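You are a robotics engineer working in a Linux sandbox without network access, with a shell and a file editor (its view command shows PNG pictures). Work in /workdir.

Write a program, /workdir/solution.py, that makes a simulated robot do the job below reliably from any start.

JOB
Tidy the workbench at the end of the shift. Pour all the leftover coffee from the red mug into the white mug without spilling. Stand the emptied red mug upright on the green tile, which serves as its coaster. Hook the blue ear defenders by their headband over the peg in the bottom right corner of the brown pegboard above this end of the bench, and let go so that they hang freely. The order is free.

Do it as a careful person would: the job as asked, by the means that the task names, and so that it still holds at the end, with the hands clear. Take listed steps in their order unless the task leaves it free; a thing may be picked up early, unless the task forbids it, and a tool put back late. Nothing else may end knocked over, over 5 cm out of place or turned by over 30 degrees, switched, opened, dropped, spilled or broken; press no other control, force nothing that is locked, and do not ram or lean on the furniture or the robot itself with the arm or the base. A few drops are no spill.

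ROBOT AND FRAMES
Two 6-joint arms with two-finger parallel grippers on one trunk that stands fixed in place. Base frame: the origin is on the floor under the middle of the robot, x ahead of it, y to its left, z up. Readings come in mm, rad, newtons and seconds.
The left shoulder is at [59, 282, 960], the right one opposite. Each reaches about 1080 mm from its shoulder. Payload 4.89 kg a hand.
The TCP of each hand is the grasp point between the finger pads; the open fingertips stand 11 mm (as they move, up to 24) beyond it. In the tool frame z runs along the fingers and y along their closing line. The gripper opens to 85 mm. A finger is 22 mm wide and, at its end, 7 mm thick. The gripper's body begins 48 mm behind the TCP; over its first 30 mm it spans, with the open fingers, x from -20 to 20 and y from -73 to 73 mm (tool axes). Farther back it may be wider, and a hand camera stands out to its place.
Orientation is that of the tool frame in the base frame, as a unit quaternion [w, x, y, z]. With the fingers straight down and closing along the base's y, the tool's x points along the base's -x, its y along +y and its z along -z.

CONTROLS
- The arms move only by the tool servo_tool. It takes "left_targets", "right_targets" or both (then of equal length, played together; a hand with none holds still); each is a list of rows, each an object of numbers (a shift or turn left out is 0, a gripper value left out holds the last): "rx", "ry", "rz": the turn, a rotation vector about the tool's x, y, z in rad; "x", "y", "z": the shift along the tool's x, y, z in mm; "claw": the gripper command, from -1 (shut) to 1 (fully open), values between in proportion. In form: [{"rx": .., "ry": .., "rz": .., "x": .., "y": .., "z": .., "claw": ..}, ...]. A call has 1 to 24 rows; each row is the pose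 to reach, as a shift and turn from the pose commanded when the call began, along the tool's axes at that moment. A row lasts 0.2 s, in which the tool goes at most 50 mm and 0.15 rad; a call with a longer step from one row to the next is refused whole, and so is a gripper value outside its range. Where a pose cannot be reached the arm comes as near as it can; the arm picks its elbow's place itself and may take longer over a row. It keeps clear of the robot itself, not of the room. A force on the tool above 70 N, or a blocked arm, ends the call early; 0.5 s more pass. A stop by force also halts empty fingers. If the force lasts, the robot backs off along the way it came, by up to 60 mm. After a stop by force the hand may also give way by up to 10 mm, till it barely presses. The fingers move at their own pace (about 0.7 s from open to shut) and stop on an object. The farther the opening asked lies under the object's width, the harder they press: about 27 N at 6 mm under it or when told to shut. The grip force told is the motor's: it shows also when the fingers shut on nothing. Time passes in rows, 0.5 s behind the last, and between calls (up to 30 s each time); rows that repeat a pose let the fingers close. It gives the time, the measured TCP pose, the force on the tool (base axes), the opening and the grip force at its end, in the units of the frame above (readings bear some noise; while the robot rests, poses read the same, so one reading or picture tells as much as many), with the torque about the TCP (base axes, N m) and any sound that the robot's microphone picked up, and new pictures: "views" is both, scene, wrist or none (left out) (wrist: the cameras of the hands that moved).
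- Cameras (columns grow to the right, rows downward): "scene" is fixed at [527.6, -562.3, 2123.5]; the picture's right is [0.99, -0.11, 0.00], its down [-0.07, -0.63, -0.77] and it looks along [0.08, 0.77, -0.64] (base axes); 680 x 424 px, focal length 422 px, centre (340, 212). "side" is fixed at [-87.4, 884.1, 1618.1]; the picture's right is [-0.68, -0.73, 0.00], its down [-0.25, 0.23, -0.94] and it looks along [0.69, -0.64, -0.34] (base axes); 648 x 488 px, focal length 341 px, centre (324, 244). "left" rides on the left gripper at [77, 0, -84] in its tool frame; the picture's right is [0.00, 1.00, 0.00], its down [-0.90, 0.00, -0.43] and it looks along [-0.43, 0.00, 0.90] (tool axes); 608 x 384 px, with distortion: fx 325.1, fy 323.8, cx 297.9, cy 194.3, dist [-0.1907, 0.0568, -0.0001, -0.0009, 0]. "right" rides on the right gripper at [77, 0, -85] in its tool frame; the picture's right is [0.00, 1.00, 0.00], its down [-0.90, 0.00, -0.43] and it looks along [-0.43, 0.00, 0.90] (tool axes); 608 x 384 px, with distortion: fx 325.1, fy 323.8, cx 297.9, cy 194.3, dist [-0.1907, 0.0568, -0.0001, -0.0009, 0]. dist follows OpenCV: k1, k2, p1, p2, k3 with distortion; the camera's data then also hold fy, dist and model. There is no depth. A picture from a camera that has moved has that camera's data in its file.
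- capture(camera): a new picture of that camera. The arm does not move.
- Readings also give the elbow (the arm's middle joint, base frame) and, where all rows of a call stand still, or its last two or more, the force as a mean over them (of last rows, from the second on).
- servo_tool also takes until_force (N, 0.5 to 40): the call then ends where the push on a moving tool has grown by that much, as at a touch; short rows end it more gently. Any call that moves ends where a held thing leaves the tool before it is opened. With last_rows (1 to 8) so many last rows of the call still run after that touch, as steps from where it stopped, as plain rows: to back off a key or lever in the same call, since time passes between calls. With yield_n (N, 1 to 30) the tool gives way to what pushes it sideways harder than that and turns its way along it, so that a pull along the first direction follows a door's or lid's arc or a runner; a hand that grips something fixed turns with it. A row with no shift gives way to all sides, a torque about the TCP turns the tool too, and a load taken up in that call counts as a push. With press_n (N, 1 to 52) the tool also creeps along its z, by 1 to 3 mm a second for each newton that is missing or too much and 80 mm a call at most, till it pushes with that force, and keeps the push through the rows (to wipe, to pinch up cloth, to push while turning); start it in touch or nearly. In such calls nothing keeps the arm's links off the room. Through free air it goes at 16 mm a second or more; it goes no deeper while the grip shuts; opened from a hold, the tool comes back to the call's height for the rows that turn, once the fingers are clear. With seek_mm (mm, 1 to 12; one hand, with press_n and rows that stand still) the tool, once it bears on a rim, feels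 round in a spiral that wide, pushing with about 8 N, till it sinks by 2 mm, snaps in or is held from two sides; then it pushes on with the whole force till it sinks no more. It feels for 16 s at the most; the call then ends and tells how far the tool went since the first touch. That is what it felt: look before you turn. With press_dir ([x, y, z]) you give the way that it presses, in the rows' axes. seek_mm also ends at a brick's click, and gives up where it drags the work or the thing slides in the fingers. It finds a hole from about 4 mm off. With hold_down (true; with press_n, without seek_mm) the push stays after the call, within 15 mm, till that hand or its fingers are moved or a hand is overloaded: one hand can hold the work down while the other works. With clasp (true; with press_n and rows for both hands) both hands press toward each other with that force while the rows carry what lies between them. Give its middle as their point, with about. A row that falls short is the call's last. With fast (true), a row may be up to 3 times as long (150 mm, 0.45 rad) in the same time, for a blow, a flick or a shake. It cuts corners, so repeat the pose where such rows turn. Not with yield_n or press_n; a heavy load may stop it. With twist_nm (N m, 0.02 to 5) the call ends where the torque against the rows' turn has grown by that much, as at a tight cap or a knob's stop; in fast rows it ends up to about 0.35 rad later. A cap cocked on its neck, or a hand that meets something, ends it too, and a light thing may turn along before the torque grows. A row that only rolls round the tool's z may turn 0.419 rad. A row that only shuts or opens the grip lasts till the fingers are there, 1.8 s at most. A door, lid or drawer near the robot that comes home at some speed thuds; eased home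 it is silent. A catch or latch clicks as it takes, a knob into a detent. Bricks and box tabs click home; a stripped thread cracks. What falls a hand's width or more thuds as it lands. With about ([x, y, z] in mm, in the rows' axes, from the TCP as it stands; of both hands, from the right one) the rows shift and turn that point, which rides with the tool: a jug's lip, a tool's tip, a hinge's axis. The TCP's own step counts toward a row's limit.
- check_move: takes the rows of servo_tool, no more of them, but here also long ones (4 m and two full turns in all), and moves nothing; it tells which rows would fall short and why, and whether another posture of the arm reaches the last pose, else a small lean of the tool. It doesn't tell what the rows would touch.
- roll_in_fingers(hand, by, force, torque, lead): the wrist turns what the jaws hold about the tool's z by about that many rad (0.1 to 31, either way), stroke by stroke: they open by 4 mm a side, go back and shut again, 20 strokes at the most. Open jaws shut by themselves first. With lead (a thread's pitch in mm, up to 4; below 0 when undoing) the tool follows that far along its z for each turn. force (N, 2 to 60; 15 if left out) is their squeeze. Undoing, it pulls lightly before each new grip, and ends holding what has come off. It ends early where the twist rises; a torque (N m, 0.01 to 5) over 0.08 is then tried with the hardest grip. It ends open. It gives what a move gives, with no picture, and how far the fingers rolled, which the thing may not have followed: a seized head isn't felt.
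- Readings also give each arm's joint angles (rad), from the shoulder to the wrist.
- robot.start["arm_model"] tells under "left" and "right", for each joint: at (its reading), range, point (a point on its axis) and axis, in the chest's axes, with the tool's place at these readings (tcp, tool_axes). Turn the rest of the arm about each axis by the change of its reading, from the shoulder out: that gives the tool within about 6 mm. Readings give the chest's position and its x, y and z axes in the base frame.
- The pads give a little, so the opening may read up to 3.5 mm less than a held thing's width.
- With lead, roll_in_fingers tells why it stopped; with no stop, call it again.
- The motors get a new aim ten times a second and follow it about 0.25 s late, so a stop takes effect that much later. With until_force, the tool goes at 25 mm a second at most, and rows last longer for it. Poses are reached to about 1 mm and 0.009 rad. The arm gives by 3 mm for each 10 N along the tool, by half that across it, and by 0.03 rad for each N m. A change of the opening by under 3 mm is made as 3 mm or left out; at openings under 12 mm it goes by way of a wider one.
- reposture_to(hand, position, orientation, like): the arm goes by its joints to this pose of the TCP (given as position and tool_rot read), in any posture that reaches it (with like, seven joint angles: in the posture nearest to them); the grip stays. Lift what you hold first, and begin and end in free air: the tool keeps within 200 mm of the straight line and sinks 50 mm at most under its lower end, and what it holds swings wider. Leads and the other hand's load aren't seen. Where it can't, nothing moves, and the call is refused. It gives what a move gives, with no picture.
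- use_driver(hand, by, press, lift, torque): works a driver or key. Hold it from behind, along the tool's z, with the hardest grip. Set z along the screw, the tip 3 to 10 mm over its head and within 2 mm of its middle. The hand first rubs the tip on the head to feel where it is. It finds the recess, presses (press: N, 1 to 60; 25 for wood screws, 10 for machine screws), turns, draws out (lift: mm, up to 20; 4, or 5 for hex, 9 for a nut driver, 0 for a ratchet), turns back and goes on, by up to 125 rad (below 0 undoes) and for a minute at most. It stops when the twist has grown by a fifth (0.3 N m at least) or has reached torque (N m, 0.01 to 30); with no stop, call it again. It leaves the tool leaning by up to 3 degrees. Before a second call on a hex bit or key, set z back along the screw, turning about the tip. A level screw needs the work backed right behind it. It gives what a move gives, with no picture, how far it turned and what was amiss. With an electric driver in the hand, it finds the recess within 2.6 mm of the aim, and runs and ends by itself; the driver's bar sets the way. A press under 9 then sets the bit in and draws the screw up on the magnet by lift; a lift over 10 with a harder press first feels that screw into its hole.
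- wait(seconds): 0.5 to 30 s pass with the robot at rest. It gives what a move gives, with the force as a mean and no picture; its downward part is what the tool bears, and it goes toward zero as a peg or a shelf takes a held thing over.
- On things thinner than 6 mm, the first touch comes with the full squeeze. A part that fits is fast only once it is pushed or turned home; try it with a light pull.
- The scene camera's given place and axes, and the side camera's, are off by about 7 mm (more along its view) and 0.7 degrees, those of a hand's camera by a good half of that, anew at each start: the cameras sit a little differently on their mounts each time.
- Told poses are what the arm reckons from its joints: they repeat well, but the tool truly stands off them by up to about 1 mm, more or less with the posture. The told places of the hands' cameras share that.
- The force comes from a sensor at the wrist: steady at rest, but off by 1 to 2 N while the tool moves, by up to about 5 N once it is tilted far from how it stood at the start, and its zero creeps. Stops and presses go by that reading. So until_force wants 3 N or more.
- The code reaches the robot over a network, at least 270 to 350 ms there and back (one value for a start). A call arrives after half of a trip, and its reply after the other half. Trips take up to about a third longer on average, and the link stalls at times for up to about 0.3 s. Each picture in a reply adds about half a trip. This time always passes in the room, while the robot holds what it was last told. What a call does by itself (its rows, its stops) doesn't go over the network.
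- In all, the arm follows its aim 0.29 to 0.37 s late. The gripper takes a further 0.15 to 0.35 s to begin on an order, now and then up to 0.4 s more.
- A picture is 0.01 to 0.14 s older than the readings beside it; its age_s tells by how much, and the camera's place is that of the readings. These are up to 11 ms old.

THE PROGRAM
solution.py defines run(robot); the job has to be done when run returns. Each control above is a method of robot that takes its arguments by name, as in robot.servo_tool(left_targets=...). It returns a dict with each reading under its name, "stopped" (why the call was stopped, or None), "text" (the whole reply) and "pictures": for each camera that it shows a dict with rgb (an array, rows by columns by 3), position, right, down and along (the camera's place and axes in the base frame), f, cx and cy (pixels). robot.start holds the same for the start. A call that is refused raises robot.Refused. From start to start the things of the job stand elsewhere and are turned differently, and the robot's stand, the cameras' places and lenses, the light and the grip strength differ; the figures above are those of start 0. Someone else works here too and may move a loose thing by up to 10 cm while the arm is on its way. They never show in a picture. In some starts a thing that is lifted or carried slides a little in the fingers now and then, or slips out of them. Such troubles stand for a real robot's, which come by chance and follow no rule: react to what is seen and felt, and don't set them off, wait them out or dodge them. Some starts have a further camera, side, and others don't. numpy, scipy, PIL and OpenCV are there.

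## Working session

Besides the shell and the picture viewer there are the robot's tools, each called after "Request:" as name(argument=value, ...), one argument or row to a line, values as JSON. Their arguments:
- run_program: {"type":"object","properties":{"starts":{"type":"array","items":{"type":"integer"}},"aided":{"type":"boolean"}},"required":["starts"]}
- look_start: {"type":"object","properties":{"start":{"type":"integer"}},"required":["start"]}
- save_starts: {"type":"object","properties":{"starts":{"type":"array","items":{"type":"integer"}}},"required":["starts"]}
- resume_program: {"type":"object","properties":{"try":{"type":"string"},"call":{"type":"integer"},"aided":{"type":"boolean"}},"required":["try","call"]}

Start 0 reads:
time_s: 0.0
left_position: [512.7, 281.9, 1229.4]
left_tool_rot: [0.0, -0.001, 1.0, 0.0]
left_contact_force: [0.0, 0.0, 0.0]
left_moment: [0.0, 0.0, 0.0]
left_gripper_width: 85.1
left_grip_force: 0.1
left_joint angles: [0.009, -0.066, 0.0, 1.412, 1.346, 1.571, 0.01]
left_elbow: [31.9, 413.1, 1384.1]
right_position: [512.8, -282.2, 1229.4]
right_tool_rot: [0.0, 0.0, 1.0, 0.0]
right_contact_force: [0.0, 0.0, 0.0]
right_moment: [0.0, 0.0, 0.0]
right_gripper_width: 85.1
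right_grip_force: 0.0
right_joint angles: [0.009, -0.066, 0.0, 1.412, 1.346, 1.571, 0.009]
right_elbow: [31.9, -413.1, 1384.0]
chest position: [-0.1, 0.1, 960.0]
chest axes: [[1.0, 0.0, 0.0], [0.0, 1.0, 0.0], [0.0, 0.0, 1.0]]
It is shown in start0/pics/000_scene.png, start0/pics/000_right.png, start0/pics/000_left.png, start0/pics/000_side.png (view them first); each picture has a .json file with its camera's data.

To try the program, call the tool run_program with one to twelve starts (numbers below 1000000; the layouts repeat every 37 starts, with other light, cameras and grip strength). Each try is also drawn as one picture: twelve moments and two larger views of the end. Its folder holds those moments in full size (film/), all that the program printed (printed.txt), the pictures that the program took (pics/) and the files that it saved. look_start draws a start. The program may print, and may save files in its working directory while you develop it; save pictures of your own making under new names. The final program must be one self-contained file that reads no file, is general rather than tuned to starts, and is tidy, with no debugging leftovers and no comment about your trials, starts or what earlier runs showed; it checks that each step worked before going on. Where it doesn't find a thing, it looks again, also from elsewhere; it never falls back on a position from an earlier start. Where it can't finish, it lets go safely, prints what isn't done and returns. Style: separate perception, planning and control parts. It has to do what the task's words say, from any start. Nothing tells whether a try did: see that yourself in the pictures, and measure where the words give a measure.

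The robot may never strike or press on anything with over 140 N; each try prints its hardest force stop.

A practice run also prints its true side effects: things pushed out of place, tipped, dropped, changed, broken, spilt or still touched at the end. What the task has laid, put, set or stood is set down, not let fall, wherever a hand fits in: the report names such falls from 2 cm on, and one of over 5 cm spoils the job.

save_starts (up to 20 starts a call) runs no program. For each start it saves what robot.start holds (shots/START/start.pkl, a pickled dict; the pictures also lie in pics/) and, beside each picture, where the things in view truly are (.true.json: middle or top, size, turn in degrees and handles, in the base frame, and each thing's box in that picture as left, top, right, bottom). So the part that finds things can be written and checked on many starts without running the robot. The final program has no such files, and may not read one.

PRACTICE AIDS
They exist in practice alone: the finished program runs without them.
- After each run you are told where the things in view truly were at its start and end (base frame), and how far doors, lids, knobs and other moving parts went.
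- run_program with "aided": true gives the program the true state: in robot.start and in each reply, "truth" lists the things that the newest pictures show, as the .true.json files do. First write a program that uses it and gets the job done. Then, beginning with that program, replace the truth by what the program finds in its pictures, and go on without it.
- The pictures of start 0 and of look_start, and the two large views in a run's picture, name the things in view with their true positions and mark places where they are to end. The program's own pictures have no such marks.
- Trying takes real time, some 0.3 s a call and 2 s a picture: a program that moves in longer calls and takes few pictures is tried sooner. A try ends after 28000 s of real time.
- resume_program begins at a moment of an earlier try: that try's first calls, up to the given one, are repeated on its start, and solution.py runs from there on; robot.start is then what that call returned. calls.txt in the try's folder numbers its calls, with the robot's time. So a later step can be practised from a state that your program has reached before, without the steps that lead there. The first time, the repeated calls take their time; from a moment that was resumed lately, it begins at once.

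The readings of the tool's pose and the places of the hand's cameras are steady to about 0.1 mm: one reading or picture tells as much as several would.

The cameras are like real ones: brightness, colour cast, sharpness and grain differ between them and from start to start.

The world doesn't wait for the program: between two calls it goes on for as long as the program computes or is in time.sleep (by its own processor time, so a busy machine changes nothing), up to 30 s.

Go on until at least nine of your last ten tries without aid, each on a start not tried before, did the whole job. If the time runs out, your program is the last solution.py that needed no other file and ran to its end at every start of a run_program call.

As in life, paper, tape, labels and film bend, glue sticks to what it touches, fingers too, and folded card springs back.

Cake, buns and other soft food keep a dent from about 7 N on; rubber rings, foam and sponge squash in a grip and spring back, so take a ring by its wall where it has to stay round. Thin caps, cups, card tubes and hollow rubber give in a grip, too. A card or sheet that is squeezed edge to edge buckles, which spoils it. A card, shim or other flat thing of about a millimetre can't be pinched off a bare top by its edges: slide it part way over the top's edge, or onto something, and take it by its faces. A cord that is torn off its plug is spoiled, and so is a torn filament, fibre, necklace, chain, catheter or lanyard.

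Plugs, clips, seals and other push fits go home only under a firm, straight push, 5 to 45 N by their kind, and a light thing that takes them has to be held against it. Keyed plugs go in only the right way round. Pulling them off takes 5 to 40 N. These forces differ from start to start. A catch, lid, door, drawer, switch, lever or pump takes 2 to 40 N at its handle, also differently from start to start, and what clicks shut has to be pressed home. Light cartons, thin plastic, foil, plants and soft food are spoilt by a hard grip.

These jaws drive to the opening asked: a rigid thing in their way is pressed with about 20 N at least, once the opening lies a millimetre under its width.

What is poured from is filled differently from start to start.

```bash
cd /workdir; ls -laR . | head -60; cat start0/pics/*.json; nproc; python3 -c "import cv2, numpy, scipy; print(cv2.__version__, numpy.__version__, scipy.__version__)"
```

```text
.:
total 16
drwxr-xr-x  4 agent agent 4096 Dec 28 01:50 .
drwxr-xr-x 22 root  root  4096 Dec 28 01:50 ..
drwxr-xr-x  2 agent agent 4096 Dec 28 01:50 pics
drwxr-xr-x  3 agent agent 4096 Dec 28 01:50 start0

./pics:
total 8
drwxr-xr-x 2 agent agent 4096 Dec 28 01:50 .
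drwxr-xr-x 4 agent agent 4096 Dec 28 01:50 ..

./start0:
total 12
drwxr-xr-x 3 agent agent 4096 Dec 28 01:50 .
drwxr-xr-x 4 agent agent 4096 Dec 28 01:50 ..
drwxr-xr-x 2 agent agent 4096 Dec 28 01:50 pics

./start0/pics:
total 1520
drwxr-xr-x 2 agent agent   4096 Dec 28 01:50 .
drwxr-xr-x 3 agent agent   4096 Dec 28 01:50 ..
-rw-r--r-- 1 agent agent    274 Jan  1  1970 000_left.json
-rw-r--r-- 1 agent agent 318890 Jan  1  1970 000_left.png
-rw-r--r-- 1 agent agent    274 Jan  1  1970 000_right.json
-rw-r--r-- 1 agent agent 266527 Jan  1  1970 000_right.png
-rw-r--r-- 1 agent agent    196 Jan  1  1970 000_scene.json
-rw-r--r-- 1 agent agent 458390 Jan  1  1970 000_scene.png
-rw-r--r-- 1 agent agent    197 Jan  1  1970 000_side.json
-rw-r--r-- 1 agent agent 480610 Jan  1  1970 000_side.png
{"position": [436.1, 281.8, 1314.2], "right": [-0.0019, 1.0, -0.0003], "down": [0.9027, 0.0018, 0.4303], "along": [0.4303, 0.0006, -0.9027], "f": 325.1, "cx": 297.9, "cy": 194.3, "fy": 323.8, "dist": [-0.1907, 0.0568, -0.0001, -0.0009, 0], "model": "radial", "age_s": 0.047}{"position": [435.7, -282.6, 1313.0], "right": [-0.0015, 1.0, -0.0001], "down": [0.9026, 0.0014, 0.4304], "along": [0.4304, 0.0005, -0.9026], "f": 325.1, "cx": 297.9, "cy": 194.3, "fy": 323.8, "dist": [-0.1907, 0.0568, -0.0001, -0.0009, 0], "model": "radial", "age_s": 0.02}{"position": [527.6, -562.3, 2123.5], "right": [0.994, -0.1096, 0.0], "down": [-0.0699, -0.6343, -0.7699], "along": [0.0844, 0.7653, -0.6381], "f": 422.4, "cx": 340.0, "cy": 212.0, "age_s": 0.117}{"position": [-87.4, 884.1, 1618.1], "right": [-0.6789, -0.7342, 0.0], "down": [-0.2472, 0.2286, -0.9416], "along": [0.6914, -0.6393, -0.3367], "f": 340.8, "cx": 324.0, "cy": 244.0, "age_s": 0.111}2
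4.12.0 2.3.5 1.16.1
```

View /workdir/start0/pics/000_scene.png

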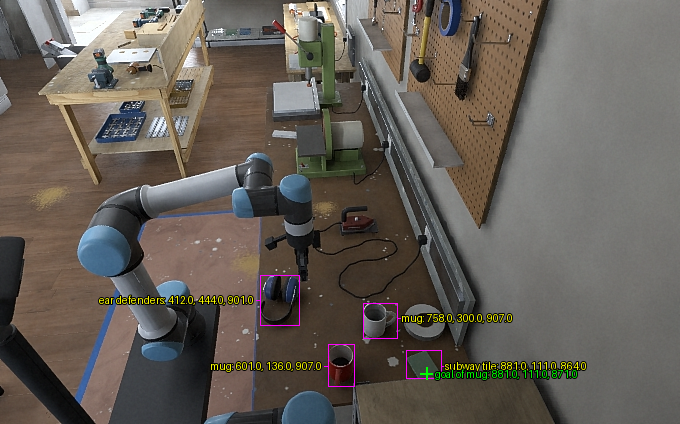

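View /workdir/start0/pics/000_right.png

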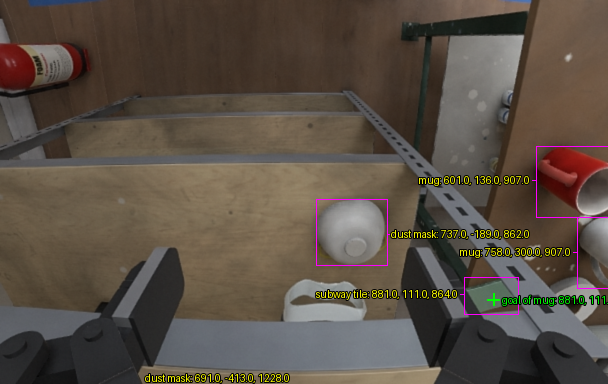

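View /workdir/start0/pics/000_left.png

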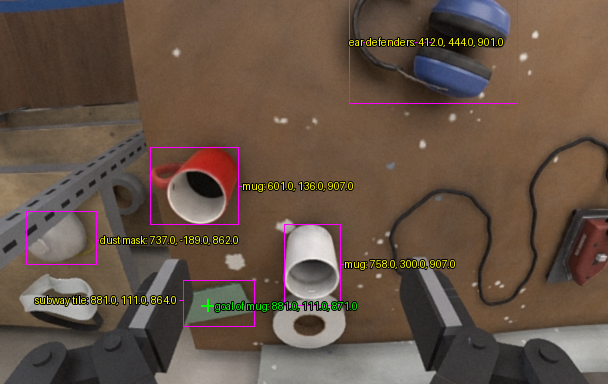

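View /workdir/start0/pics/000_side.png

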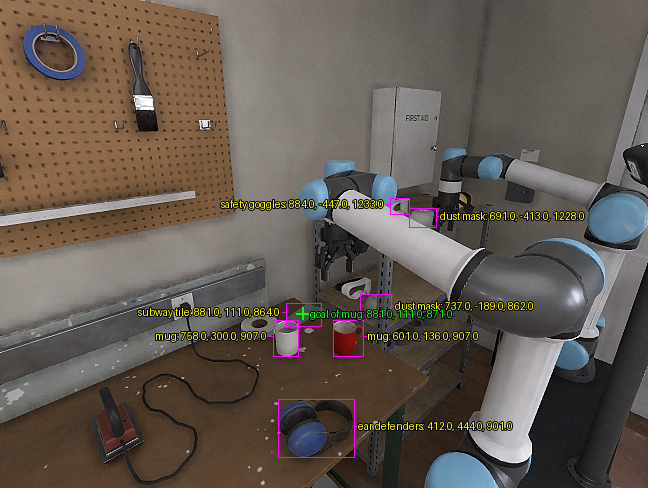

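Request:
save_starts(
  starts=[0,1,2,3,4,5,6,7,8,9,10,11,12,13,14,15,16,17,18,19],
)

```text
shots/0: start.pkl, pics/000_scene.true.json, pics/000_right.true.json, pics/000_left.true.json, pics/000_side.true.json
shots/1: start.pkl, pics/000_scene.true.json, pics/000_right.true.json, pics/000_left.true.json, pics/000_side.true.json
shots/2: start.pkl, pics/000_scene.true.json, pics/000_right.true.json, pics/000_left.true.json, pics/000_side.true.json
shots/3: start.pkl, pics/000_scene.true.json, pics/000_right.true.json, pics/000_left.true.json, pics/000_side.true.json
shots/4: start.pkl, pics/000_scene.true.json, pics/000_right.true.json, pics/000_left.true.json, pics/000_side.true.json
shots/5: start.pkl, pics/000_scene.true.json, pics/000_right.true.json, pics/000_left.true.json, pics/000_side.true.json
shots/6: start.pkl, pics/000_scene.true.json, pics/000_right.true.json, pics/000_left.true.json, pics/000_side.true.json
shots/7: start.pkl, pics/000_scene.true.json, pics/000_right.true.json, pics/000_left.true.json, pics/000_side.true.json
shots/8: start.pkl, pics/000_scene.true.json, pics/000_right.true.json, pics/000_left.true.json, pics/000_side.true.json
shots/9: start.pkl, pics/000_scene.true.json, pics/000_right.true.json, pics/000_left.true.json, pics/000_side.true.json
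shots/10: start.pkl, pics/000_scene.true.json, pics/000_right.true.json, pics/000_left.true.json, pics/000_side.true.json
shots/11: start.pkl, pics/000_scene.true.json, pics/000_right.true.json, pics/000_left.true.json, pics/000_side.true.json
shots/12: start.pkl, pics/000_scene.true.json, pics/000_right.true.json, pics/000_left.true.json, pics/000_side.true.json
shots/13: start.pkl, pics/000_scene.true.json, pics/000_right.true.json, pics/000_left.true.json, pics/000_side.true.json
shots/14: start.pkl, pics/000_scene.true.json, pics/000_right.true.json, pics/000_left.true.json, pics/000_side.true.json
shots/15: start.pkl, pics/000_scene.true.json, pics/000_right.true.json, pics/000_left.true.json, pics/000_side.true.json
shots/16: start.pkl, pics/000_scene.true.json, pics/000_right.true.json, pics/000_left.true.json, pics/000_side.true.json
shots/17: start.pkl, pics/000_scene.true.json, pics/000_right.true.json, pics/000_left.true.json, pics/000_side.true.json
shots/18: start.pkl, pics/000_scene.true.json, pics/000_right.true.json, pics/000_left.true.json, pics/000_side.true.json
shots/19: start.pkl, pics/000_scene.true.json, pics/000_right.true.json, pics/000_left.true.json, pics/000_side.true.json
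```

```bash
cd /workdir; ls shots/0 shots/0/pics; cat shots/0/pics/000_scene.true.json; echo; cat shots/0/pics/000_left.true.json; echo; python3 -c "
import pickle
s=pickle.load(open('shots/0/start.pkl','rb'))
for k,v in s.items():
    if k=='pictures':
        for c,p in v.items(): print(c,{a:(b.shape if a=='rgb' else b) for a,b in p.items()})
    else: print(k,repr(v))
"
```

```text
shots/0:
pics
start.pkl

shots/0/pics:
000_left.json
000_left.png
000_left.true.json
000_right.json
000_right.png
000_right.true.json
000_scene.json
000_scene.png
000_scene.true.json
000_side.json
000_side.png
000_side.true.json
{"time_s": 0.0, "things": [{"name": "mug", "centre": [601.0, 136.0, 907.0], "size": [116.0, 78.0, 95.0], "yaw": -105.0, "tilt": 0, "foot_top_z": [860.0, 955.0], "handles": [[587.0, 84.0, 915.0]], "box": [328, 344, 354, 386]}, {"name": "mug", "centre": [758.0, 300.0, 907.0], "size": [116.0, 78.0, 95.0], "yaw": 0.0, "tilt": 0, "foot_top_z": [860.0, 955.0], "handles": [[812.0, 300.0, 915.0]], "box": [363, 303, 397, 338]}, {"name": "subway tile", "centre": [881.0, 111.0, 864.0], "size": [150.0, 75.0, 8.0], "yaw": 106.0, "tilt": 0, "foot_top_z": [860.0, 868.0], "box": [406, 350, 441, 378]}, {"name": "ear defenders", "centre": [412.0, 444.0, 901.0], "size": [126.0, 191.0, 82.0], "yaw": 164.0, "tilt": 0, "foot_top_z": [860.0, 942.0], "handles": [[388.0, 358.0, 877.0]], "box": [260, 275, 299, 325]}, {"name": "bottom right south pegboard hook", "top": [995.0, 382.0, 1602.0], "size": [6.0, 25.0], "yaw": -90.0}, {"name": "dust mask", "centre": [691.0, -413.0, 1228.0], "size": [122.0, 116.0, 63.0], "yaw": -94.0, "tilt": 0, "foot_top_z": [1196.0, 1259.0]}, {"name": "safety goggles", "centre": [884.0, -447.0, 1233.0], "size": [164.0, 159.0, 76.0], "yaw": -84.0, "tilt": 1, "foot_top_z":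 [1195.0, 1272.0]}, {"name": "dust mask", "centre": [737.0, -189.0, 862.0], "size": [122.0, 116.0, 63.0], "yaw": -80.0, "tilt": 0, "foot_top_z": [831.0, 894.0]}]}
{"time_s": 0.0, "things": [{"name": "mug", "centre": [601.0, 136.0, 907.0], "size": [116.0, 78.0, 95.0], "yaw": -105.0, "tilt": 0, "foot_top_z": [860.0, 955.0], "handles": [[587.0, 84.0, 915.0]], "box": [150, 147, 238, 224]}, {"name": "mug", "centre": [758.0, 300.0, 907.0], "size": [116.0, 78.0, 95.0], "yaw": 0.0, "tilt": 0, "foot_top_z": [860.0, 955.0], "handles": [[812.0, 300.0, 915.0]], "box": [284, 224, 340, 305]}, {"name": "subway tile", "centre": [881.0, 111.0, 864.0], "size": [150.0, 75.0, 8.0], "yaw": 106.0, "tilt": 0, "foot_top_z": [860.0, 868.0], "box": [183, 280, 254, 326]}, {"name": "ear defenders", "centre": [412.0, 444.0, 901.0], "size": [126.0, 191.0, 82.0], "yaw": 164.0, "tilt": 0, "foot_top_z": [860.0, 942.0], "handles": [[388.0, 358.0, 877.0]], "box": [349, -19, 517, 103]}, {"name": "bottom right south pegboard hook", "top": [995.0, 382.0, 1602.0], "size": [6.0, 25.0], "yaw": -90.0}, {"name": "dust mask", "centre": [691.0, -413.0, 1228.0], "size": [122.0, 116.0, 63.0], "yaw": -94.0, "tilt": 0, "foot_top_z": [1196.0, 1259.0]}, {"name": "safety goggles", "centre": [884.0, -447.0, 1233.0], "size": [164.0, 159.0, 76.0], "yaw": -84.0, "tilt": 1, "foot_top_z": [1195.0, 1272.0]}, {"name": "dust mask", "centre": [737.0, -189.0, 862.0], "size": [122.0, 116.0, 63.0], "yaw": -80.0, "tilt": 0, "foot_top_z": [831.0, 894.0], "box": [26, 211, 96, 264]}]}
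stopped None
text 'time_s: 0.0\nleft_position: [512.7, 281.9, 1229.4]\nleft_tool_rot: [0.0, -0.001, 1.0, 0.0]\nleft_contact_force: [0.0, 0.0, 0.0]\nleft_moment: [0.0, 0.0, 0.0]\nleft_gripper_width: 85.1\nleft_grip_force: 0.1\nleft_joint angles: [0.009, -0.066, 0.0, 1.412, 1.346, 1.571, 0.01]\nleft_elbow: [31.9, 413.1, 1384.1]\nright_position: [512.8, -282.2, 1229.4]\nright_tool_rot: [0.0, 0.0, 1.0, 0.0]\nright_contact_force: [0.0, 0.0, 0.0]\nright_moment: [0.0, 0.0, 0.0]\nright_gripper_width: 85.1\nright_grip_force: 0.0\nright_joint angles: [0.009, -0.066, 0.0, 1.412, 1.346, 1.571, 0.009]\nright_elbow: [31.9, -413.1, 1384.0]\nchest position: [-0.1, 0.1, 960.0]\nchest axes: [[1.0, 0.0, 0.0], [0.0, 1.0, 0.0], [0.0, 0.0, 1.0]]'
time_s 0.0
left_position [512.7, 281.9, 1229.4]
left_tool_rot [0.0, -0.001, 1.0, 0.0]
left_contact_force [0.0, 0.0, 0.0]
left_moment [0.0, 0.0, 0.0]
left_gripper_width 85.1
left_grip_force 0.1
left_joint angles [0.009, -0.066, 0.0, 1.412, 1.346, 1.571, 0.01]
left_elbow [31.9, 413.1, 1384.1]
right_position [512.8, -282.2, 1229.4]
right_tool_rot [0.0, 0.0, 1.0, 0.0]
right_contact_force [0.0, 0.0, 0.0]
right_moment [0.0, 0.0, 0.0]
right_gripper_width 85.1
right_grip_force 0.0
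right_joint angles [0.009, -0.066, 0.0, 1.412, 1.346, 1.571, 0.009]
right_elbow [31.9, -413.1, 1384.0]
chest position [-0.1, 0.1, 960.0]
chest axes [[1.0, 0.0, 0.0], [0.0, 1.0, 0.0], [0.0, 0.0, 1.0]]
scene {'position': array([ 527.6, -562.3, 2123.5]), 'right': array([ 0.994 , -0.1096,  0.    ]), 'down': array([-0.0699, -0.6343, -0.7699]), 'along': array([ 0.0844,  0.7653, -0.6381]), 'f': 422.4, 'cx': 340.0, 'cy': 212.0, 'age_s': 0.117, 'rgb': (424, 680, 3)}
right {'position': array([ 435.7, -282.6, 1313. ]), 'right': array([-1.5e-03,  1.0e+00, -1.0e-04]), 'down': array([0.9026, 0.0014, 0.4304]), 'along': array([ 4.304e-01,  5.000e-04, -9.026e-01]), 'f': 325.1, 'cx': 297.9, 'cy': 194.3, 'fy': 323.8, 'dist': array([-1.907e-01,  5.680e-02, -1.000e-04, -9.000e-04,  0.000e+00]), 'model': 'radial', 'age_s': 0.02, 'rgb': (384, 608, 3)}
left {'position': array([ 436.1,  281.8, 1314.2]), 'right': array([-1.9e-03,  1.0e+00, -3.0e-04]), 'down': array([0.9027, 0.0018, 0.4303]), 'along': array([ 4.303e-01,  6.000e-04, -9.027e-01]), 'f': 325.1, 'cx': 297.9, 'cy': 194.3, 'fy': 323.8, 'dist': array([-1.907e-01,  5.680e-02, -1.000e-04, -9.000e-04,  0.000e+00]), 'model': 'radial', 'age_s': 0.047, 'rgb': (384, 608, 3)}
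side {'position': array([ -87.4,  884.1, 1618.1]), 'right': array([-0.6789, -0.7342,  0.    ]), 'down': array([-0.2472,  0.2286, -0.9416]), 'along': array([ 0.6914, -0.6393, -0.3367]), 'f': 340.8, 'cx': 324.0, 'cy': 244.0, 'age_s': 0.111, 'rgb': (488, 648, 3)}
arm_model {'left': {'at': [0.00908, -0.06632, 0.0, 1.41215, 1.34617, 1.57027, 0.00995], 'range': [[-2.96706, 2.96706], [-1.65806, 1.95477], [0.0, 0.0], [0.03491, 2.86234], [-1.15192, 4.76475], [-2.96706, 2.96706], [-3.05433, 3.05433]], 'point': [[60.0, 420.0, 0.0], [58.8, 282.0, 0.0], [58.8, 282.0, 0.0], [31.8, 413.3, 424.1], [413.9, 409.8, 511.5], [412.8, 282.8, 511.5], [512.8, 281.9, 411.5]], 'axis': [[0.0, 0.0, -1.0], [0.009, 1.0, 0.0], [0.0, 0.0, 0.0], [0.009, 1.0, 0.0], [-0.009, -1.0, 0.0], [1.0, -0.009, 0.0003], [-0.0003, 0.0004, 1.0]], 'slides': [False, False, False, False, False, False, False], 'tcp': [512.8, 281.8, 269.4], 'tool_axes': [[-1.0, -0.001, -0.0003], [-0.001, 1.0, -0.0004], [0.0003, -0.0004, -1.0]]}, 'right': {'at': [0.00873, -0.06632, 0.0, 1.41215, 1.34617, 1.57097, 0.00838], 'range': [[-2.96706, 2.96706], [-1.65806, 1.95477], [0.0, 0.0], [0.03491, 2.86234], [-1.15192, 4.76475], [-2.96706, 2.96706], [-3.05433, 3.05433]], 'point': [[60.0, -420.0, 0.0], [58.8, -282.0, 0.0], [58.8, -282.0, 0.0], [31.7, -413.2, 424.1], [413.9, -409.9, 511.5], [412.7, -282.9, 511.5], [512.8, -282.1, 411.5]], 'axis': [[0.0, 0.0, 1.0], [-0.0088, 1.0, 0.0], [0.0, 0.0, 0.0], [-0.0088, 1.0, 0.0], [0.0088, -1.0, 0.0], [-1.0, -0.0088, -0.0003], [0.0003, -0.0002, -1.0]], 'slides': [False, False, False, False, False, False, False], 'tcp': [512.8, -282.1, 269.5], 'tool_axes': [[-1.0, -0.0004, -0.0003], [-0.0004, 1.0, -0.0002], [0.0003, -0.0002, -1.0]]}}
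```

Request:
save_starts(
  starts=[20,21,22,23,24,25,26,27,28,29,30,31,32,33,34,35,36],
)

```text
shots/20: start.pkl, pics/000_scene.true.json, pics/000_right.true.json, pics/000_left.true.json, pics/000_side.true.json
shots/21: start.pkl, pics/000_scene.true.json, pics/000_right.true.json, pics/000_left.true.json, pics/000_side.true.json
shots/22: start.pkl, pics/000_scene.true.json, pics/000_right.true.json, pics/000_left.true.json, pics/000_side.true.json
shots/23: start.pkl, pics/000_scene.true.json, pics/000_right.true.json, pics/000_left.true.json, pics/000_side.true.json
shots/24: start.pkl, pics/000_scene.true.json, pics/000_right.true.json, pics/000_left.true.json, pics/000_side.true.json
shots/25: start.pkl, pics/000_scene.true.json, pics/000_right.true.json, pics/000_left.true.json, pics/000_side.true.json
shots/26: start.pkl, pics/000_scene.true.json, pics/000_right.true.json, pics/000_left.true.json, pics/000_side.true.json
shots/27: start.pkl, pics/000_scene.true.json, pics/000_right.true.json, pics/000_left.true.json, pics/000_side.true.json
shots/28: start.pkl, pics/000_scene.true.json, pics/000_right.true.json, pics/000_left.true.json, pics/000_side.true.json
shots/29: start.pkl, pics/000_scene.true.json, pics/000_right.true.json, pics/000_left.true.json, pics/000_side.true.json
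shots/30: start.pkl, pics/000_scene.true.json, pics/000_right.true.json, pics/000_left.true.json, pics/000_side.true.json
shots/31: start.pkl, pics/000_scene.true.json, pics/000_right.true.json, pics/000_left.true.json, pics/000_side.true.json
shots/32: start.pkl, pics/000_scene.true.json, pics/000_right.true.json, pics/000_left.true.json, pics/000_side.true.json
shots/33: start.pkl, pics/000_scene.true.json, pics/000_right.true.json, pics/000_left.true.json, pics/000_side.true.json
shots/34: start.pkl, pics/000_scene.true.json, pics/000_right.true.json, pics/000_left.true.json, pics/000_side.true.json
shots/35: start.pkl, pics/000_scene.true.json, pics/000_right.true.json, pics/000_left.true.json, pics/000_side.true.json
shots/36: start.pkl, pics/000_scene.true.json, pics/000_right.true.json, pics/000_left.true.json, pics/000_side.true.json
```

```bash
cd /workdir; mkdir -p dev; cat > dev/tab.py <<'E'
import json,pickle,glob,os,sys
for i in sorted(int(x) for x in os.listdir('shots')):
    s=pickle.load(open(f'shots/{i}/start.pkl','rb'))
    t=json.load(open(f'shots/{i}/pics/000_scene.true.json'))['things']
    o=[]
    for x in t:
        if x['name'] in('dust mask','safety goggles'): continue
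        c=x.get('centre',x.get('top'))
        o.append(f"{x['name'][:4]}{[int(v) for v in c]}y{x['yaw']:.0f}s{[int(v) for v in x['size']]}")
    print(i,[k for k in s['pictures']][3:],' '.join(o).replace(', ',','))
for i in sorted(int(x) for x in os.listdir('shots')):
    s=pickle.load(open(f'shots/{i}/start.pkl','rb'))
    print(i,s['left_position'],s['chest position'],s['pictures']['scene']['position'],s['pictures']['scene']['along'],s['pictures']['scene']['f'],s['pictures']['left']['f'],s['pictures']['left']['rgb'].shape)
E
python3 dev/tab.py
```

```text
0 ['side'] mug[601,136,907]y-105s[116,78,95] mug[758,300,907]y0s[116,78,95] subw[881,111,864]y106s[150,75,8] ear [412,444,901]y164s[126,191,82] bott[995,382,1602]y-90s[6,25]
1 ['side'] mug[522,50,907]y-155s[116,78,95] mug[690,313,907]y-95s[116,78,95] subw[790,84,864]y66s[150,75,8] ear [473,410,901]y175s[126,191,82] bott[995,332,1602]y-90s[6,25]
2 ['side'] mug[420,118,907]y100s[116,78,95] mug[504,343,907]y68s[116,78,95] subw[724,146,864]y106s[150,75,8] ear [426,535,901]y51s[126,191,82] bott[995,382,1602]y-90s[6,25]
3 ['side'] mug[617,102,907]y117s[116,78,95] mug[798,252,907]y-78s[116,78,95] subw[878,98,864]y-22s[150,75,8] ear [584,261,901]y-99s[126,191,82] bott[995,332,1602]y-90s[6,25]
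4 ['side'] mug[565,131,907]y-60s[116,78,95] mug[634,283,907]y143s[116,78,95] subw[879,74,864]y-2s[150,75,8] ear [428,356,901]y81s[126,191,82] bott[995,332,1602]y-90s[6,25]
5 ['side'] mug[360,-184,907]y120s[116,78,95] mug[560,-358,907]y-63s[116,78,95] subw[480,-439,864]y-45s[150,75,8] ear [545,-37,901]y-8s[126,191,82] bott[938,-469,1602]y-135s[6,25] edge[699,-432,871]y-135s[140,140,22]
6 ['side'] mug[590,250,907]y167s[116,78,95] mug[753,319,907]y-81s[116,78,95] subw[939,166,864]y-99s[150,75,8] ear [410,481,901]y46s[126,191,82] bott[995,432,1602]y-90s[6,25]
7 ['side'] mug[373,181,907]y68s[116,78,95] mug[503,193,907]y85s[116,78,95] subw[669,97,864]y-148s[150,75,8] ear [408,495,901]y2s[126,191,82] bott[995,332,1602]y-90s[6,25]
8 ['side'] mug[431,-217,907]y-13s[116,78,95] mug[659,-241,907]y-33s[116,78,95] subw[554,-396,864]y-54s[150,75,8] ear [598,2,901]y-148s[126,191,82] bott[973,-433,1602]y-135s[6,25] edge[754,-378,871]y-135s[140,140,22]
9 ['side'] mug[376,222,907]y-178s[116,78,95] mug[707,268,907]y-5s[116,78,95] subw[762,127,864]y148s[150,75,8] ear [553,328,901]y-8s[126,191,82] bott[995,382,1602]y-90s[6,25]
10 ['side'] mug[588,139,907]y81s[116,78,95] mug[718,327,907]y5s[116,78,95] subw[772,88,864]y87s[150,75,8] ear [419,360,901]y154s[126,191,82] bott[995,332,1602]y-90s[6,25]
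11 ['side'] mug[537,120,907]y-9s[116,78,95] mug[717,326,907]y-20s[116,78,95] subw[933,45,864]y169s[150,75,8] ear [424,332,901]y155s[126,191,82] bott[995,332,1602]y-90s[6,25]
12 ['side'] mug[419,159,907]y39s[116,78,95] mug[592,237,907]y5s[116,78,95] subw[721,110,864]y28s[150,75,8] ear [449,425,901]y-9s[126,191,82] bott[995,382,1602]y-90s[6,25]
13 ['side'] mug[471,51,907]y-113s[116,78,95] mug[769,270,907]y-91s[116,78,95] subw[766,42,864]y-5s[150,75,8] ear [551,249,901]y-68s[126,191,82] bott[995,332,1602]y-90s[6,25]
14 ['side'] mug[541,138,907]y66s[116,78,95] mug[660,337,907]y129s[116,78,95] subw[769,122,864]y-159s[150,75,8] ear [455,381,901]y176s[126,191,82] bott[995,382,1602]y-90s[6,25]
15 ['side'] mug[420,54,907]y-131s[116,78,95] mug[602,309,907]y55s[116,78,95] subw[566,71,864]y65s[150,75,8] ear [407,290,900]y90s[126,191,82] bott[995,332,1602]y-90s[6,25] edge[758,250,871]y-90s[140,140,22]
16 ['side'] mug[487,74,907]y-156s[116,78,95] mug[771,285,907]y-119s[116,78,95] subw[795,88,864]y-154s[150,75,8] ear [478,274,901]y-109s[126,191,82] bott[995,332,1602]y-90s[6,25]
17 ['side'] mug[610,136,907]y-164s[116,78,95] mug[745,343,907]y128s[116,78,95] subw[926,112,864]y151s[150,75,8] ear [569,340,901]y90s[126,191,82] bott[995,382,1602]y-90s[6,25]
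18 ['side'] mug[433,58,907]y-150s[116,78,95] mug[706,304,907]y73s[116,78,95] subw[914,69,864]y146s[150,75,8] ear [414,288,901]y46s[126,191,82] bott[995,332,1602]y-90s[6,25]
19 ['side'] mug[371,-272,907]y-145s[116,78,95] mug[757,-273,907]y137s[116,78,95] subw[496,-367,864]y-64s[150,75,8] ear [582,-67,901]y-7s[126,191,82] bott[973,-504,1602]y-135s[6,25]
20 ['side'] mug[410,107,907]y177s[116,78,95] mug[839,64,907]y-65s[116,78,95] subw[678,45,864]y5s[150,75,8] ear [571,270,901]y-113s[126,191,82] bott[995,332,1602]y-90s[6,25]
21 ['side'] mug[394,45,907]y24s[116,78,95] mug[383,252,907]y81s[116,78,95] subw[684,95,864]y6s[150,75,8] ear [445,466,901]y-158s[126,191,82] bott[995,332,1602]y-90s[6,25] edge[761,250,871]y-90s[140,140,22]
22 ['side'] mug[370,82,907]y75s[116,78,95] mug[704,232,907]y-104s[116,78,95] subw[773,85,864]y28s[150,75,8] ear [421,440,901]y-83s[126,191,82] bott[995,332,1602]y-90s[6,25]
23 ['side'] mug[379,108,907]y-109s[116,78,95] mug[715,220,907]y-137s[116,78,95] subw[752,64,864]y39s[150,75,8] ear [514,315,901]y92s[126,191,82] bott[995,332,1602]y-90s[6,25]
24 ['side'] mug[489,170,907]y-143s[116,78,95] mug[579,337,907]y-18s[116,78,95] subw[845,101,864]y148s[150,75,8] ear [426,542,901]y92s[126,191,82] bott[995,382,1602]y-90s[6,25]
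25 ['side'] mug[674,155,907]y-174s[116,78,95] mug[679,303,907]y77s[116,78,95] subw[896,65,864]y63s[150,75,8] ear [468,251,901]y94s[126,191,82] bott[995,332,1602]y-90s[6,25]
26 ['side'] mug[481,126,907]y87s[116,78,95] mug[745,265,907]y-97s[116,78,95] subw[829,71,864]y-35s[150,75,8] ear [562,291,901]y-104s[126,191,82] bott[995,332,1602]y-90s[6,25]
27 ['side'] mug[548,84,907]y-68s[116,78,95] mug[684,228,907]y-12s[116,78,95] subw[763,78,864]y83s[150,75,8] ear [535,272,901]y178s[126,191,82] bott[995,332,1602]y-90s[6,25]
28 ['side'] mug[422,146,907]y-163s[116,78,95] mug[605,316,907]y-152s[116,78,95] subw[735,62,864]y-13s[150,75,8] ear [410,356,901]y-167s[126,191,82] bott[995,332,1602]y-90s[6,25] edge[758,250,871]y-90s[140,140,22]
29 ['side'] mug[385,-199,907]y-96s[116,78,95] mug[637,-212,907]y-111s[116,78,95] subw[474,-337,864]y-115s[150,75,8] ear [563,-24,901]y164s[126,191,82] bott[938,-469,1602]y-135s[6,25] edge[713,-359,871]y-135s[140,140,22]
30 ['side'] mug[396,101,907]y94s[116,78,95] mug[580,320,907]y158s[116,78,95] subw[589,123,864]y79s[150,75,8] ear [384,283,901]y-7s[126,191,82] bott[995,332,1602]y-90s[6,25] edge[753,250,871]y-90s[140,140,22]
31 ['side'] mug[514,68,907]y33s[116,78,95] mug[597,246,907]y4s[116,78,95] subw[680,73,864]y100s[150,75,8] ear [421,336,901]y29s[126,191,82] bott[995,332,1602]y-90s[6,25]
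32 ['side'] mug[407,59,907]y-122s[116,78,95] mug[627,254,907]y-130s[116,78,95] subw[617,75,864]y5s[150,75,8] ear [462,302,901]y-1s[126,191,82] bott[995,332,1602]y-90s[6,25]
33 ['side'] mug[550,202,907]y4s[116,78,95] mug[754,263,907]y96s[116,78,95] subw[842,112,864]y-167s[150,75,8] ear [413,409,901]y-167s[126,191,82] bott[995,382,1602]y-90s[6,25]
34 ['side'] mug[397,119,907]y87s[116,78,95] mug[701,147,907]y-164s[116,78,95] subw[930,108,864]y-33s[150,75,8] ear [428,393,901]y112s[126,191,82] bott[995,382,1602]y-90s[6,25]
35 ['side'] mug[488,104,907]y-132s[116,78,95] mug[750,312,907]y113s[116,78,95] subw[709,137,864]y-76s[150,75,8] ear [403,258,901]y-87s[126,191,82] bott[995,382,1602]y-90s[6,25]
36 ['side'] mug[437,177,907]y-92s[116,78,95] mug[677,261,907]y-174s[116,78,95] subw[786,96,864]y-17s[150,75,8] ear [425,409,901]y-63s[126,191,82] bott[995,332,1602]y-90s[6,25]
0 [512.7, 281.9, 1229.4] [-0.1, 0.1, 960.0] [ 527.6 -562.3 2123.5] [ 0.0844  0.7653 -0.6381] 422.4 325.1 (384, 608, 3)
1 [512.8, 282.1, 1229.5] [0.1, -0.2, 959.9] [ 750.1 -555.5 2109.5] [-0.0907  0.7434 -0.6627] 413.7 325.1 (384, 608, 3)
2 [512.8, 282.0, 1229.7] [0.0, 0.1, 959.9] [ 377.3 1327.9 2116.2] [ 0.1949 -0.7669 -0.6115] 434.9 325.1 (384, 608, 3)
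3 [512.8, 281.9, 1229.8] [0.2, -0.2, 960.1] [ 878.7  767.7 2053.5] [-0.1585 -0.6482 -0.7448] 474.5 325.1 (384, 608, 3)
4 [512.8, 282.0, 1229.3] [0.1, 0.1, 960.0] [ 545.4 -531.4 2189.4] [ 0.0861  0.7097 -0.6992] 432.6 325.1 (384, 608, 3)
5 [512.2, 282.2, 1229.4] [0.2, -0.1, 959.8] [1264.1  350.3 1830. ] [-0.6767 -0.5795 -0.4542] 355.4 325.1 (384, 608, 3)
6 [512.5, 282.3, 1229.5] [-0.1, 0.1, 960.1] [ 725.9  945.3 2036.6] [-0.0343 -0.6703 -0.7413] 387.2 325.1 (384, 608, 3)
7 [512.3, 282.0, 1229.8] [-0.1, -0.1, 960.1] [ 704.4  996.3 1937.4] [-0.0512 -0.774  -0.6311] 320.5 325.1 (384, 608, 3)
8 [512.5, 282.2, 1229.5] [-0.1, -0.1, 960.0] [ 976.8  932.3 1998.8] [-0.2304 -0.85   -0.4738] 471.1 325.1 (384, 608, 3)
9 [513.2, 281.5, 1229.8] [-0.0, 0.1, 959.9] [ 564.8 -655.  2145.1] [ 0.0193  0.7876 -0.6159] 461.5 325.1 (384, 608, 3)
10 [513.2, 282.4, 1229.6] [-0.1, 0.1, 960.1] [ 852.4  855.6 2012.4] [-0.1839 -0.6926 -0.6975] 408.1 325.1 (384, 608, 3)
11 [512.8, 282.1, 1229.3] [0.2, 0.1, 959.8] [ 309.9 1092.1 2279.6] [ 0.2631 -0.6564 -0.707 ] 522.2 325.1 (384, 608, 3)
12 [512.8, 282.1, 1229.4] [-0.0, 0.0, 960.1] [ 365.   969.  1935.5] [ 0.2882 -0.742  -0.6053] 326.1 325.1 (384, 608, 3)
13 [513.0, 282.0, 1229.9] [0.1, -0.0, 960.0] [ 695.9  968.4 1840.2] [ 0.0221 -0.8749 -0.4837] 346.3 325.1 (384, 608, 3)
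14 [512.7, 281.9, 1229.8] [0.2, -0.0, 960.0] [ 927.7 -452.  2188.1] [-0.2271  0.655  -0.7207] 448.8 325.1 (384, 608, 3)
15 [512.0, 282.0, 1229.5] [-0.2, 0.2, 960.1] [ 703.3 -659.8 2130.8] [-0.0847  0.7585 -0.6461] 423.3 325.1 (384, 608, 3)
16 [512.6, 282.1, 1229.8] [-0.1, -0.1, 959.8] [ 855.5 -529.5 2205.6] [-0.1658  0.6423 -0.7483] 400.5 325.1 (384, 608, 3)
17 [512.9, 281.5, 1230.4] [-0.0, -0.0, 960.2] [ 685.5  742.8 2137.4] [ 0.153  -0.5233 -0.8383] 524.3 325.1 (384, 608, 3)
18 [512.7, 282.0, 1229.7] [0.0, -0.0, 960.1] [ 818.5  919.2 1921.2] [-0.09   -0.8058 -0.5854] 367.9 325.1 (384, 608, 3)
19 [513.0, 281.9, 1230.3] [0.1, 0.1, 959.9] [1326.    47.8 2033.9] [-0.6891 -0.3072 -0.6563] 446.1 325.1 (384, 608, 3)
20 [513.0, 281.6, 1229.8] [0.0, 0.1, 960.0] [ 869.7 -542.2 2195.9] [-0.1948  0.6494 -0.7351] 409.2 325.1 (384, 608, 3)
21 [512.6, 282.0, 1229.3] [0.1, 0.1, 960.0] [ 317.7  979.5 1907.1] [ 0.2866 -0.7576 -0.5864] 306.9 325.1 (384, 608, 3)
22 [512.5, 281.6, 1229.5] [-0.0, -0.1, 959.9] [ 319.8 -455.  2190.8] [ 0.2301  0.6532 -0.7214] 380.5 325.1 (384, 608, 3)
23 [513.0, 281.5, 1229.0] [0.0, 0.2, 960.0] [ 262.3  948.4 1845.8] [ 0.4451 -0.7544 -0.4825] 339.4 325.1 (384, 608, 3)
24 [512.4, 281.9, 1229.9] [0.2, -0.0, 960.0] [ 841.9  982.7 1985.6] [-0.1721 -0.7207 -0.6716] 363.9 325.1 (384, 608, 3)
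25 [512.8, 282.2, 1230.0] [-0.1, -0.0, 960.0] [ 611.8  851.5 2014.5] [ 0.1793 -0.7181 -0.6725] 409.5 325.1 (384, 608, 3)
26 [512.7, 282.0, 1229.5] [0.2, -0.0, 960.1] [ 911.3 1025.3 2307.9] [-0.1072 -0.6481 -0.7539] 582.5 325.1 (384, 608, 3)
27 [512.6, 281.7, 1229.4] [-0.0, -0.3, 960.1] [-1.7000e+00  1.4073e+03  2.3017e+03] [ 0.4006 -0.7243 -0.5612] 582.5 325.1 (384, 608, 3)
28 [512.7, 282.2, 1229.5] [-0.2, -0.1, 960.2] [ 338.8 1147.1 2230.9] [ 0.2266 -0.6986 -0.6786] 500.2 325.1 (384, 608, 3)
29 [512.8, 282.0, 1229.8] [-0.1, 0.1, 960.0] [ 961.4  461.1 2002.3] [-0.3327 -0.7006 -0.6313] 348.0 325.1 (384, 608, 3)
30 [512.8, 282.2, 1229.3] [0.0, 0.1, 960.1] [ -21.5 1084.7 2121.1] [ 0.4594 -0.679  -0.5726] 476.5 325.1 (384, 608, 3)
31 [512.7, 282.1, 1229.6] [0.1, 0.1, 960.0] [ 870.3 -553.4 2129.7] [-0.1898  0.6893 -0.6991] 383.7 325.1 (384, 608, 3)
32 [512.7, 281.9, 1229.0] [0.2, -0.1, 960.1] [ 779.5 -667.4 2098.1] [-0.1541  0.7733 -0.615 ] 437.9 325.1 (384, 608, 3)
33 [513.0, 281.9, 1229.7] [-0.1, 0.1, 960.1] [ 887.1  856.5 2043.4] [-0.2327 -0.6509 -0.7226] 436.5 325.1 (384, 608, 3)
34 [512.7, 282.3, 1230.1] [-0.1, -0.0, 960.0] [ 814.6 -550.8 2169.4] [-0.1679  0.6723 -0.7209] 378.7 325.1 (384, 608, 3)
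35 [513.0, 282.7, 1229.3] [0.1, 0.1, 960.0] [ 495.2 -582.5 2239.5] [ 0.0733  0.7164 -0.6939] 449.2 325.1 (384, 608, 3)
36 [512.9, 282.0, 1229.5] [-0.1, -0.0, 960.1] [ 639.2  896.7 2033.7] [ 0.0217 -0.6944 -0.7193] 372.0 325.1 (384, 608, 3)
```

```bash
cd /workdir; cat > dev/mont.py <<'E'
import sys,cv2,numpy as np
def mont(files,out,cols=3,w=None,labels=None):
    ims=[cv2.imread(f) if isinstance(f,str) else f for f in files]
    if w: ims=[cv2.resize(i,(w,int(i.shape[0]*w/i.shape[1])),interpolation=cv2.INTER_AREA if w<i.shape[1] else cv2.INTER_CUBIC) for i in ims]
    H=max(i.shape[0] for i in ims);W=max(i.shape[1] for i in ims)
    rows=(len(ims)+cols-1)//cols
    o=np.zeros((rows*H,cols*W,3),np.uint8)
    for k,i in enumerate(ims):
        i=i.copy()
        lab=labels[k] if labels else (files[k][-28:] if isinstance(files[k],str) else str(k))
        cv2.putText(i,lab,(3,14),0,0.45,(0,255,255),1)
        o[k//cols*H:k//cols*H+i.shape[0],k%cols*W:k%cols*W+i.shape[1]]=i
    cv2.imwrite(out,o)
if __name__=='__main__':
    mont(sys.argv[4:],sys.argv[1],int(sys.argv[2]),int(sys.argv[3]) or None)
E
python3 dev/mont.py /tmp/a.png 3 0 shots/5/pics/000_{scene,side,left,right}.png shots/19/pics/000_{scene,side,left,right}.png shots/8/pics/000_scene.png
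python3 dev/mont.py /tmp/b.png 3 0 shots/{1,2,3,15,20,25,13,35,6}/pics/000_left.png
```

```text
(no output)
```

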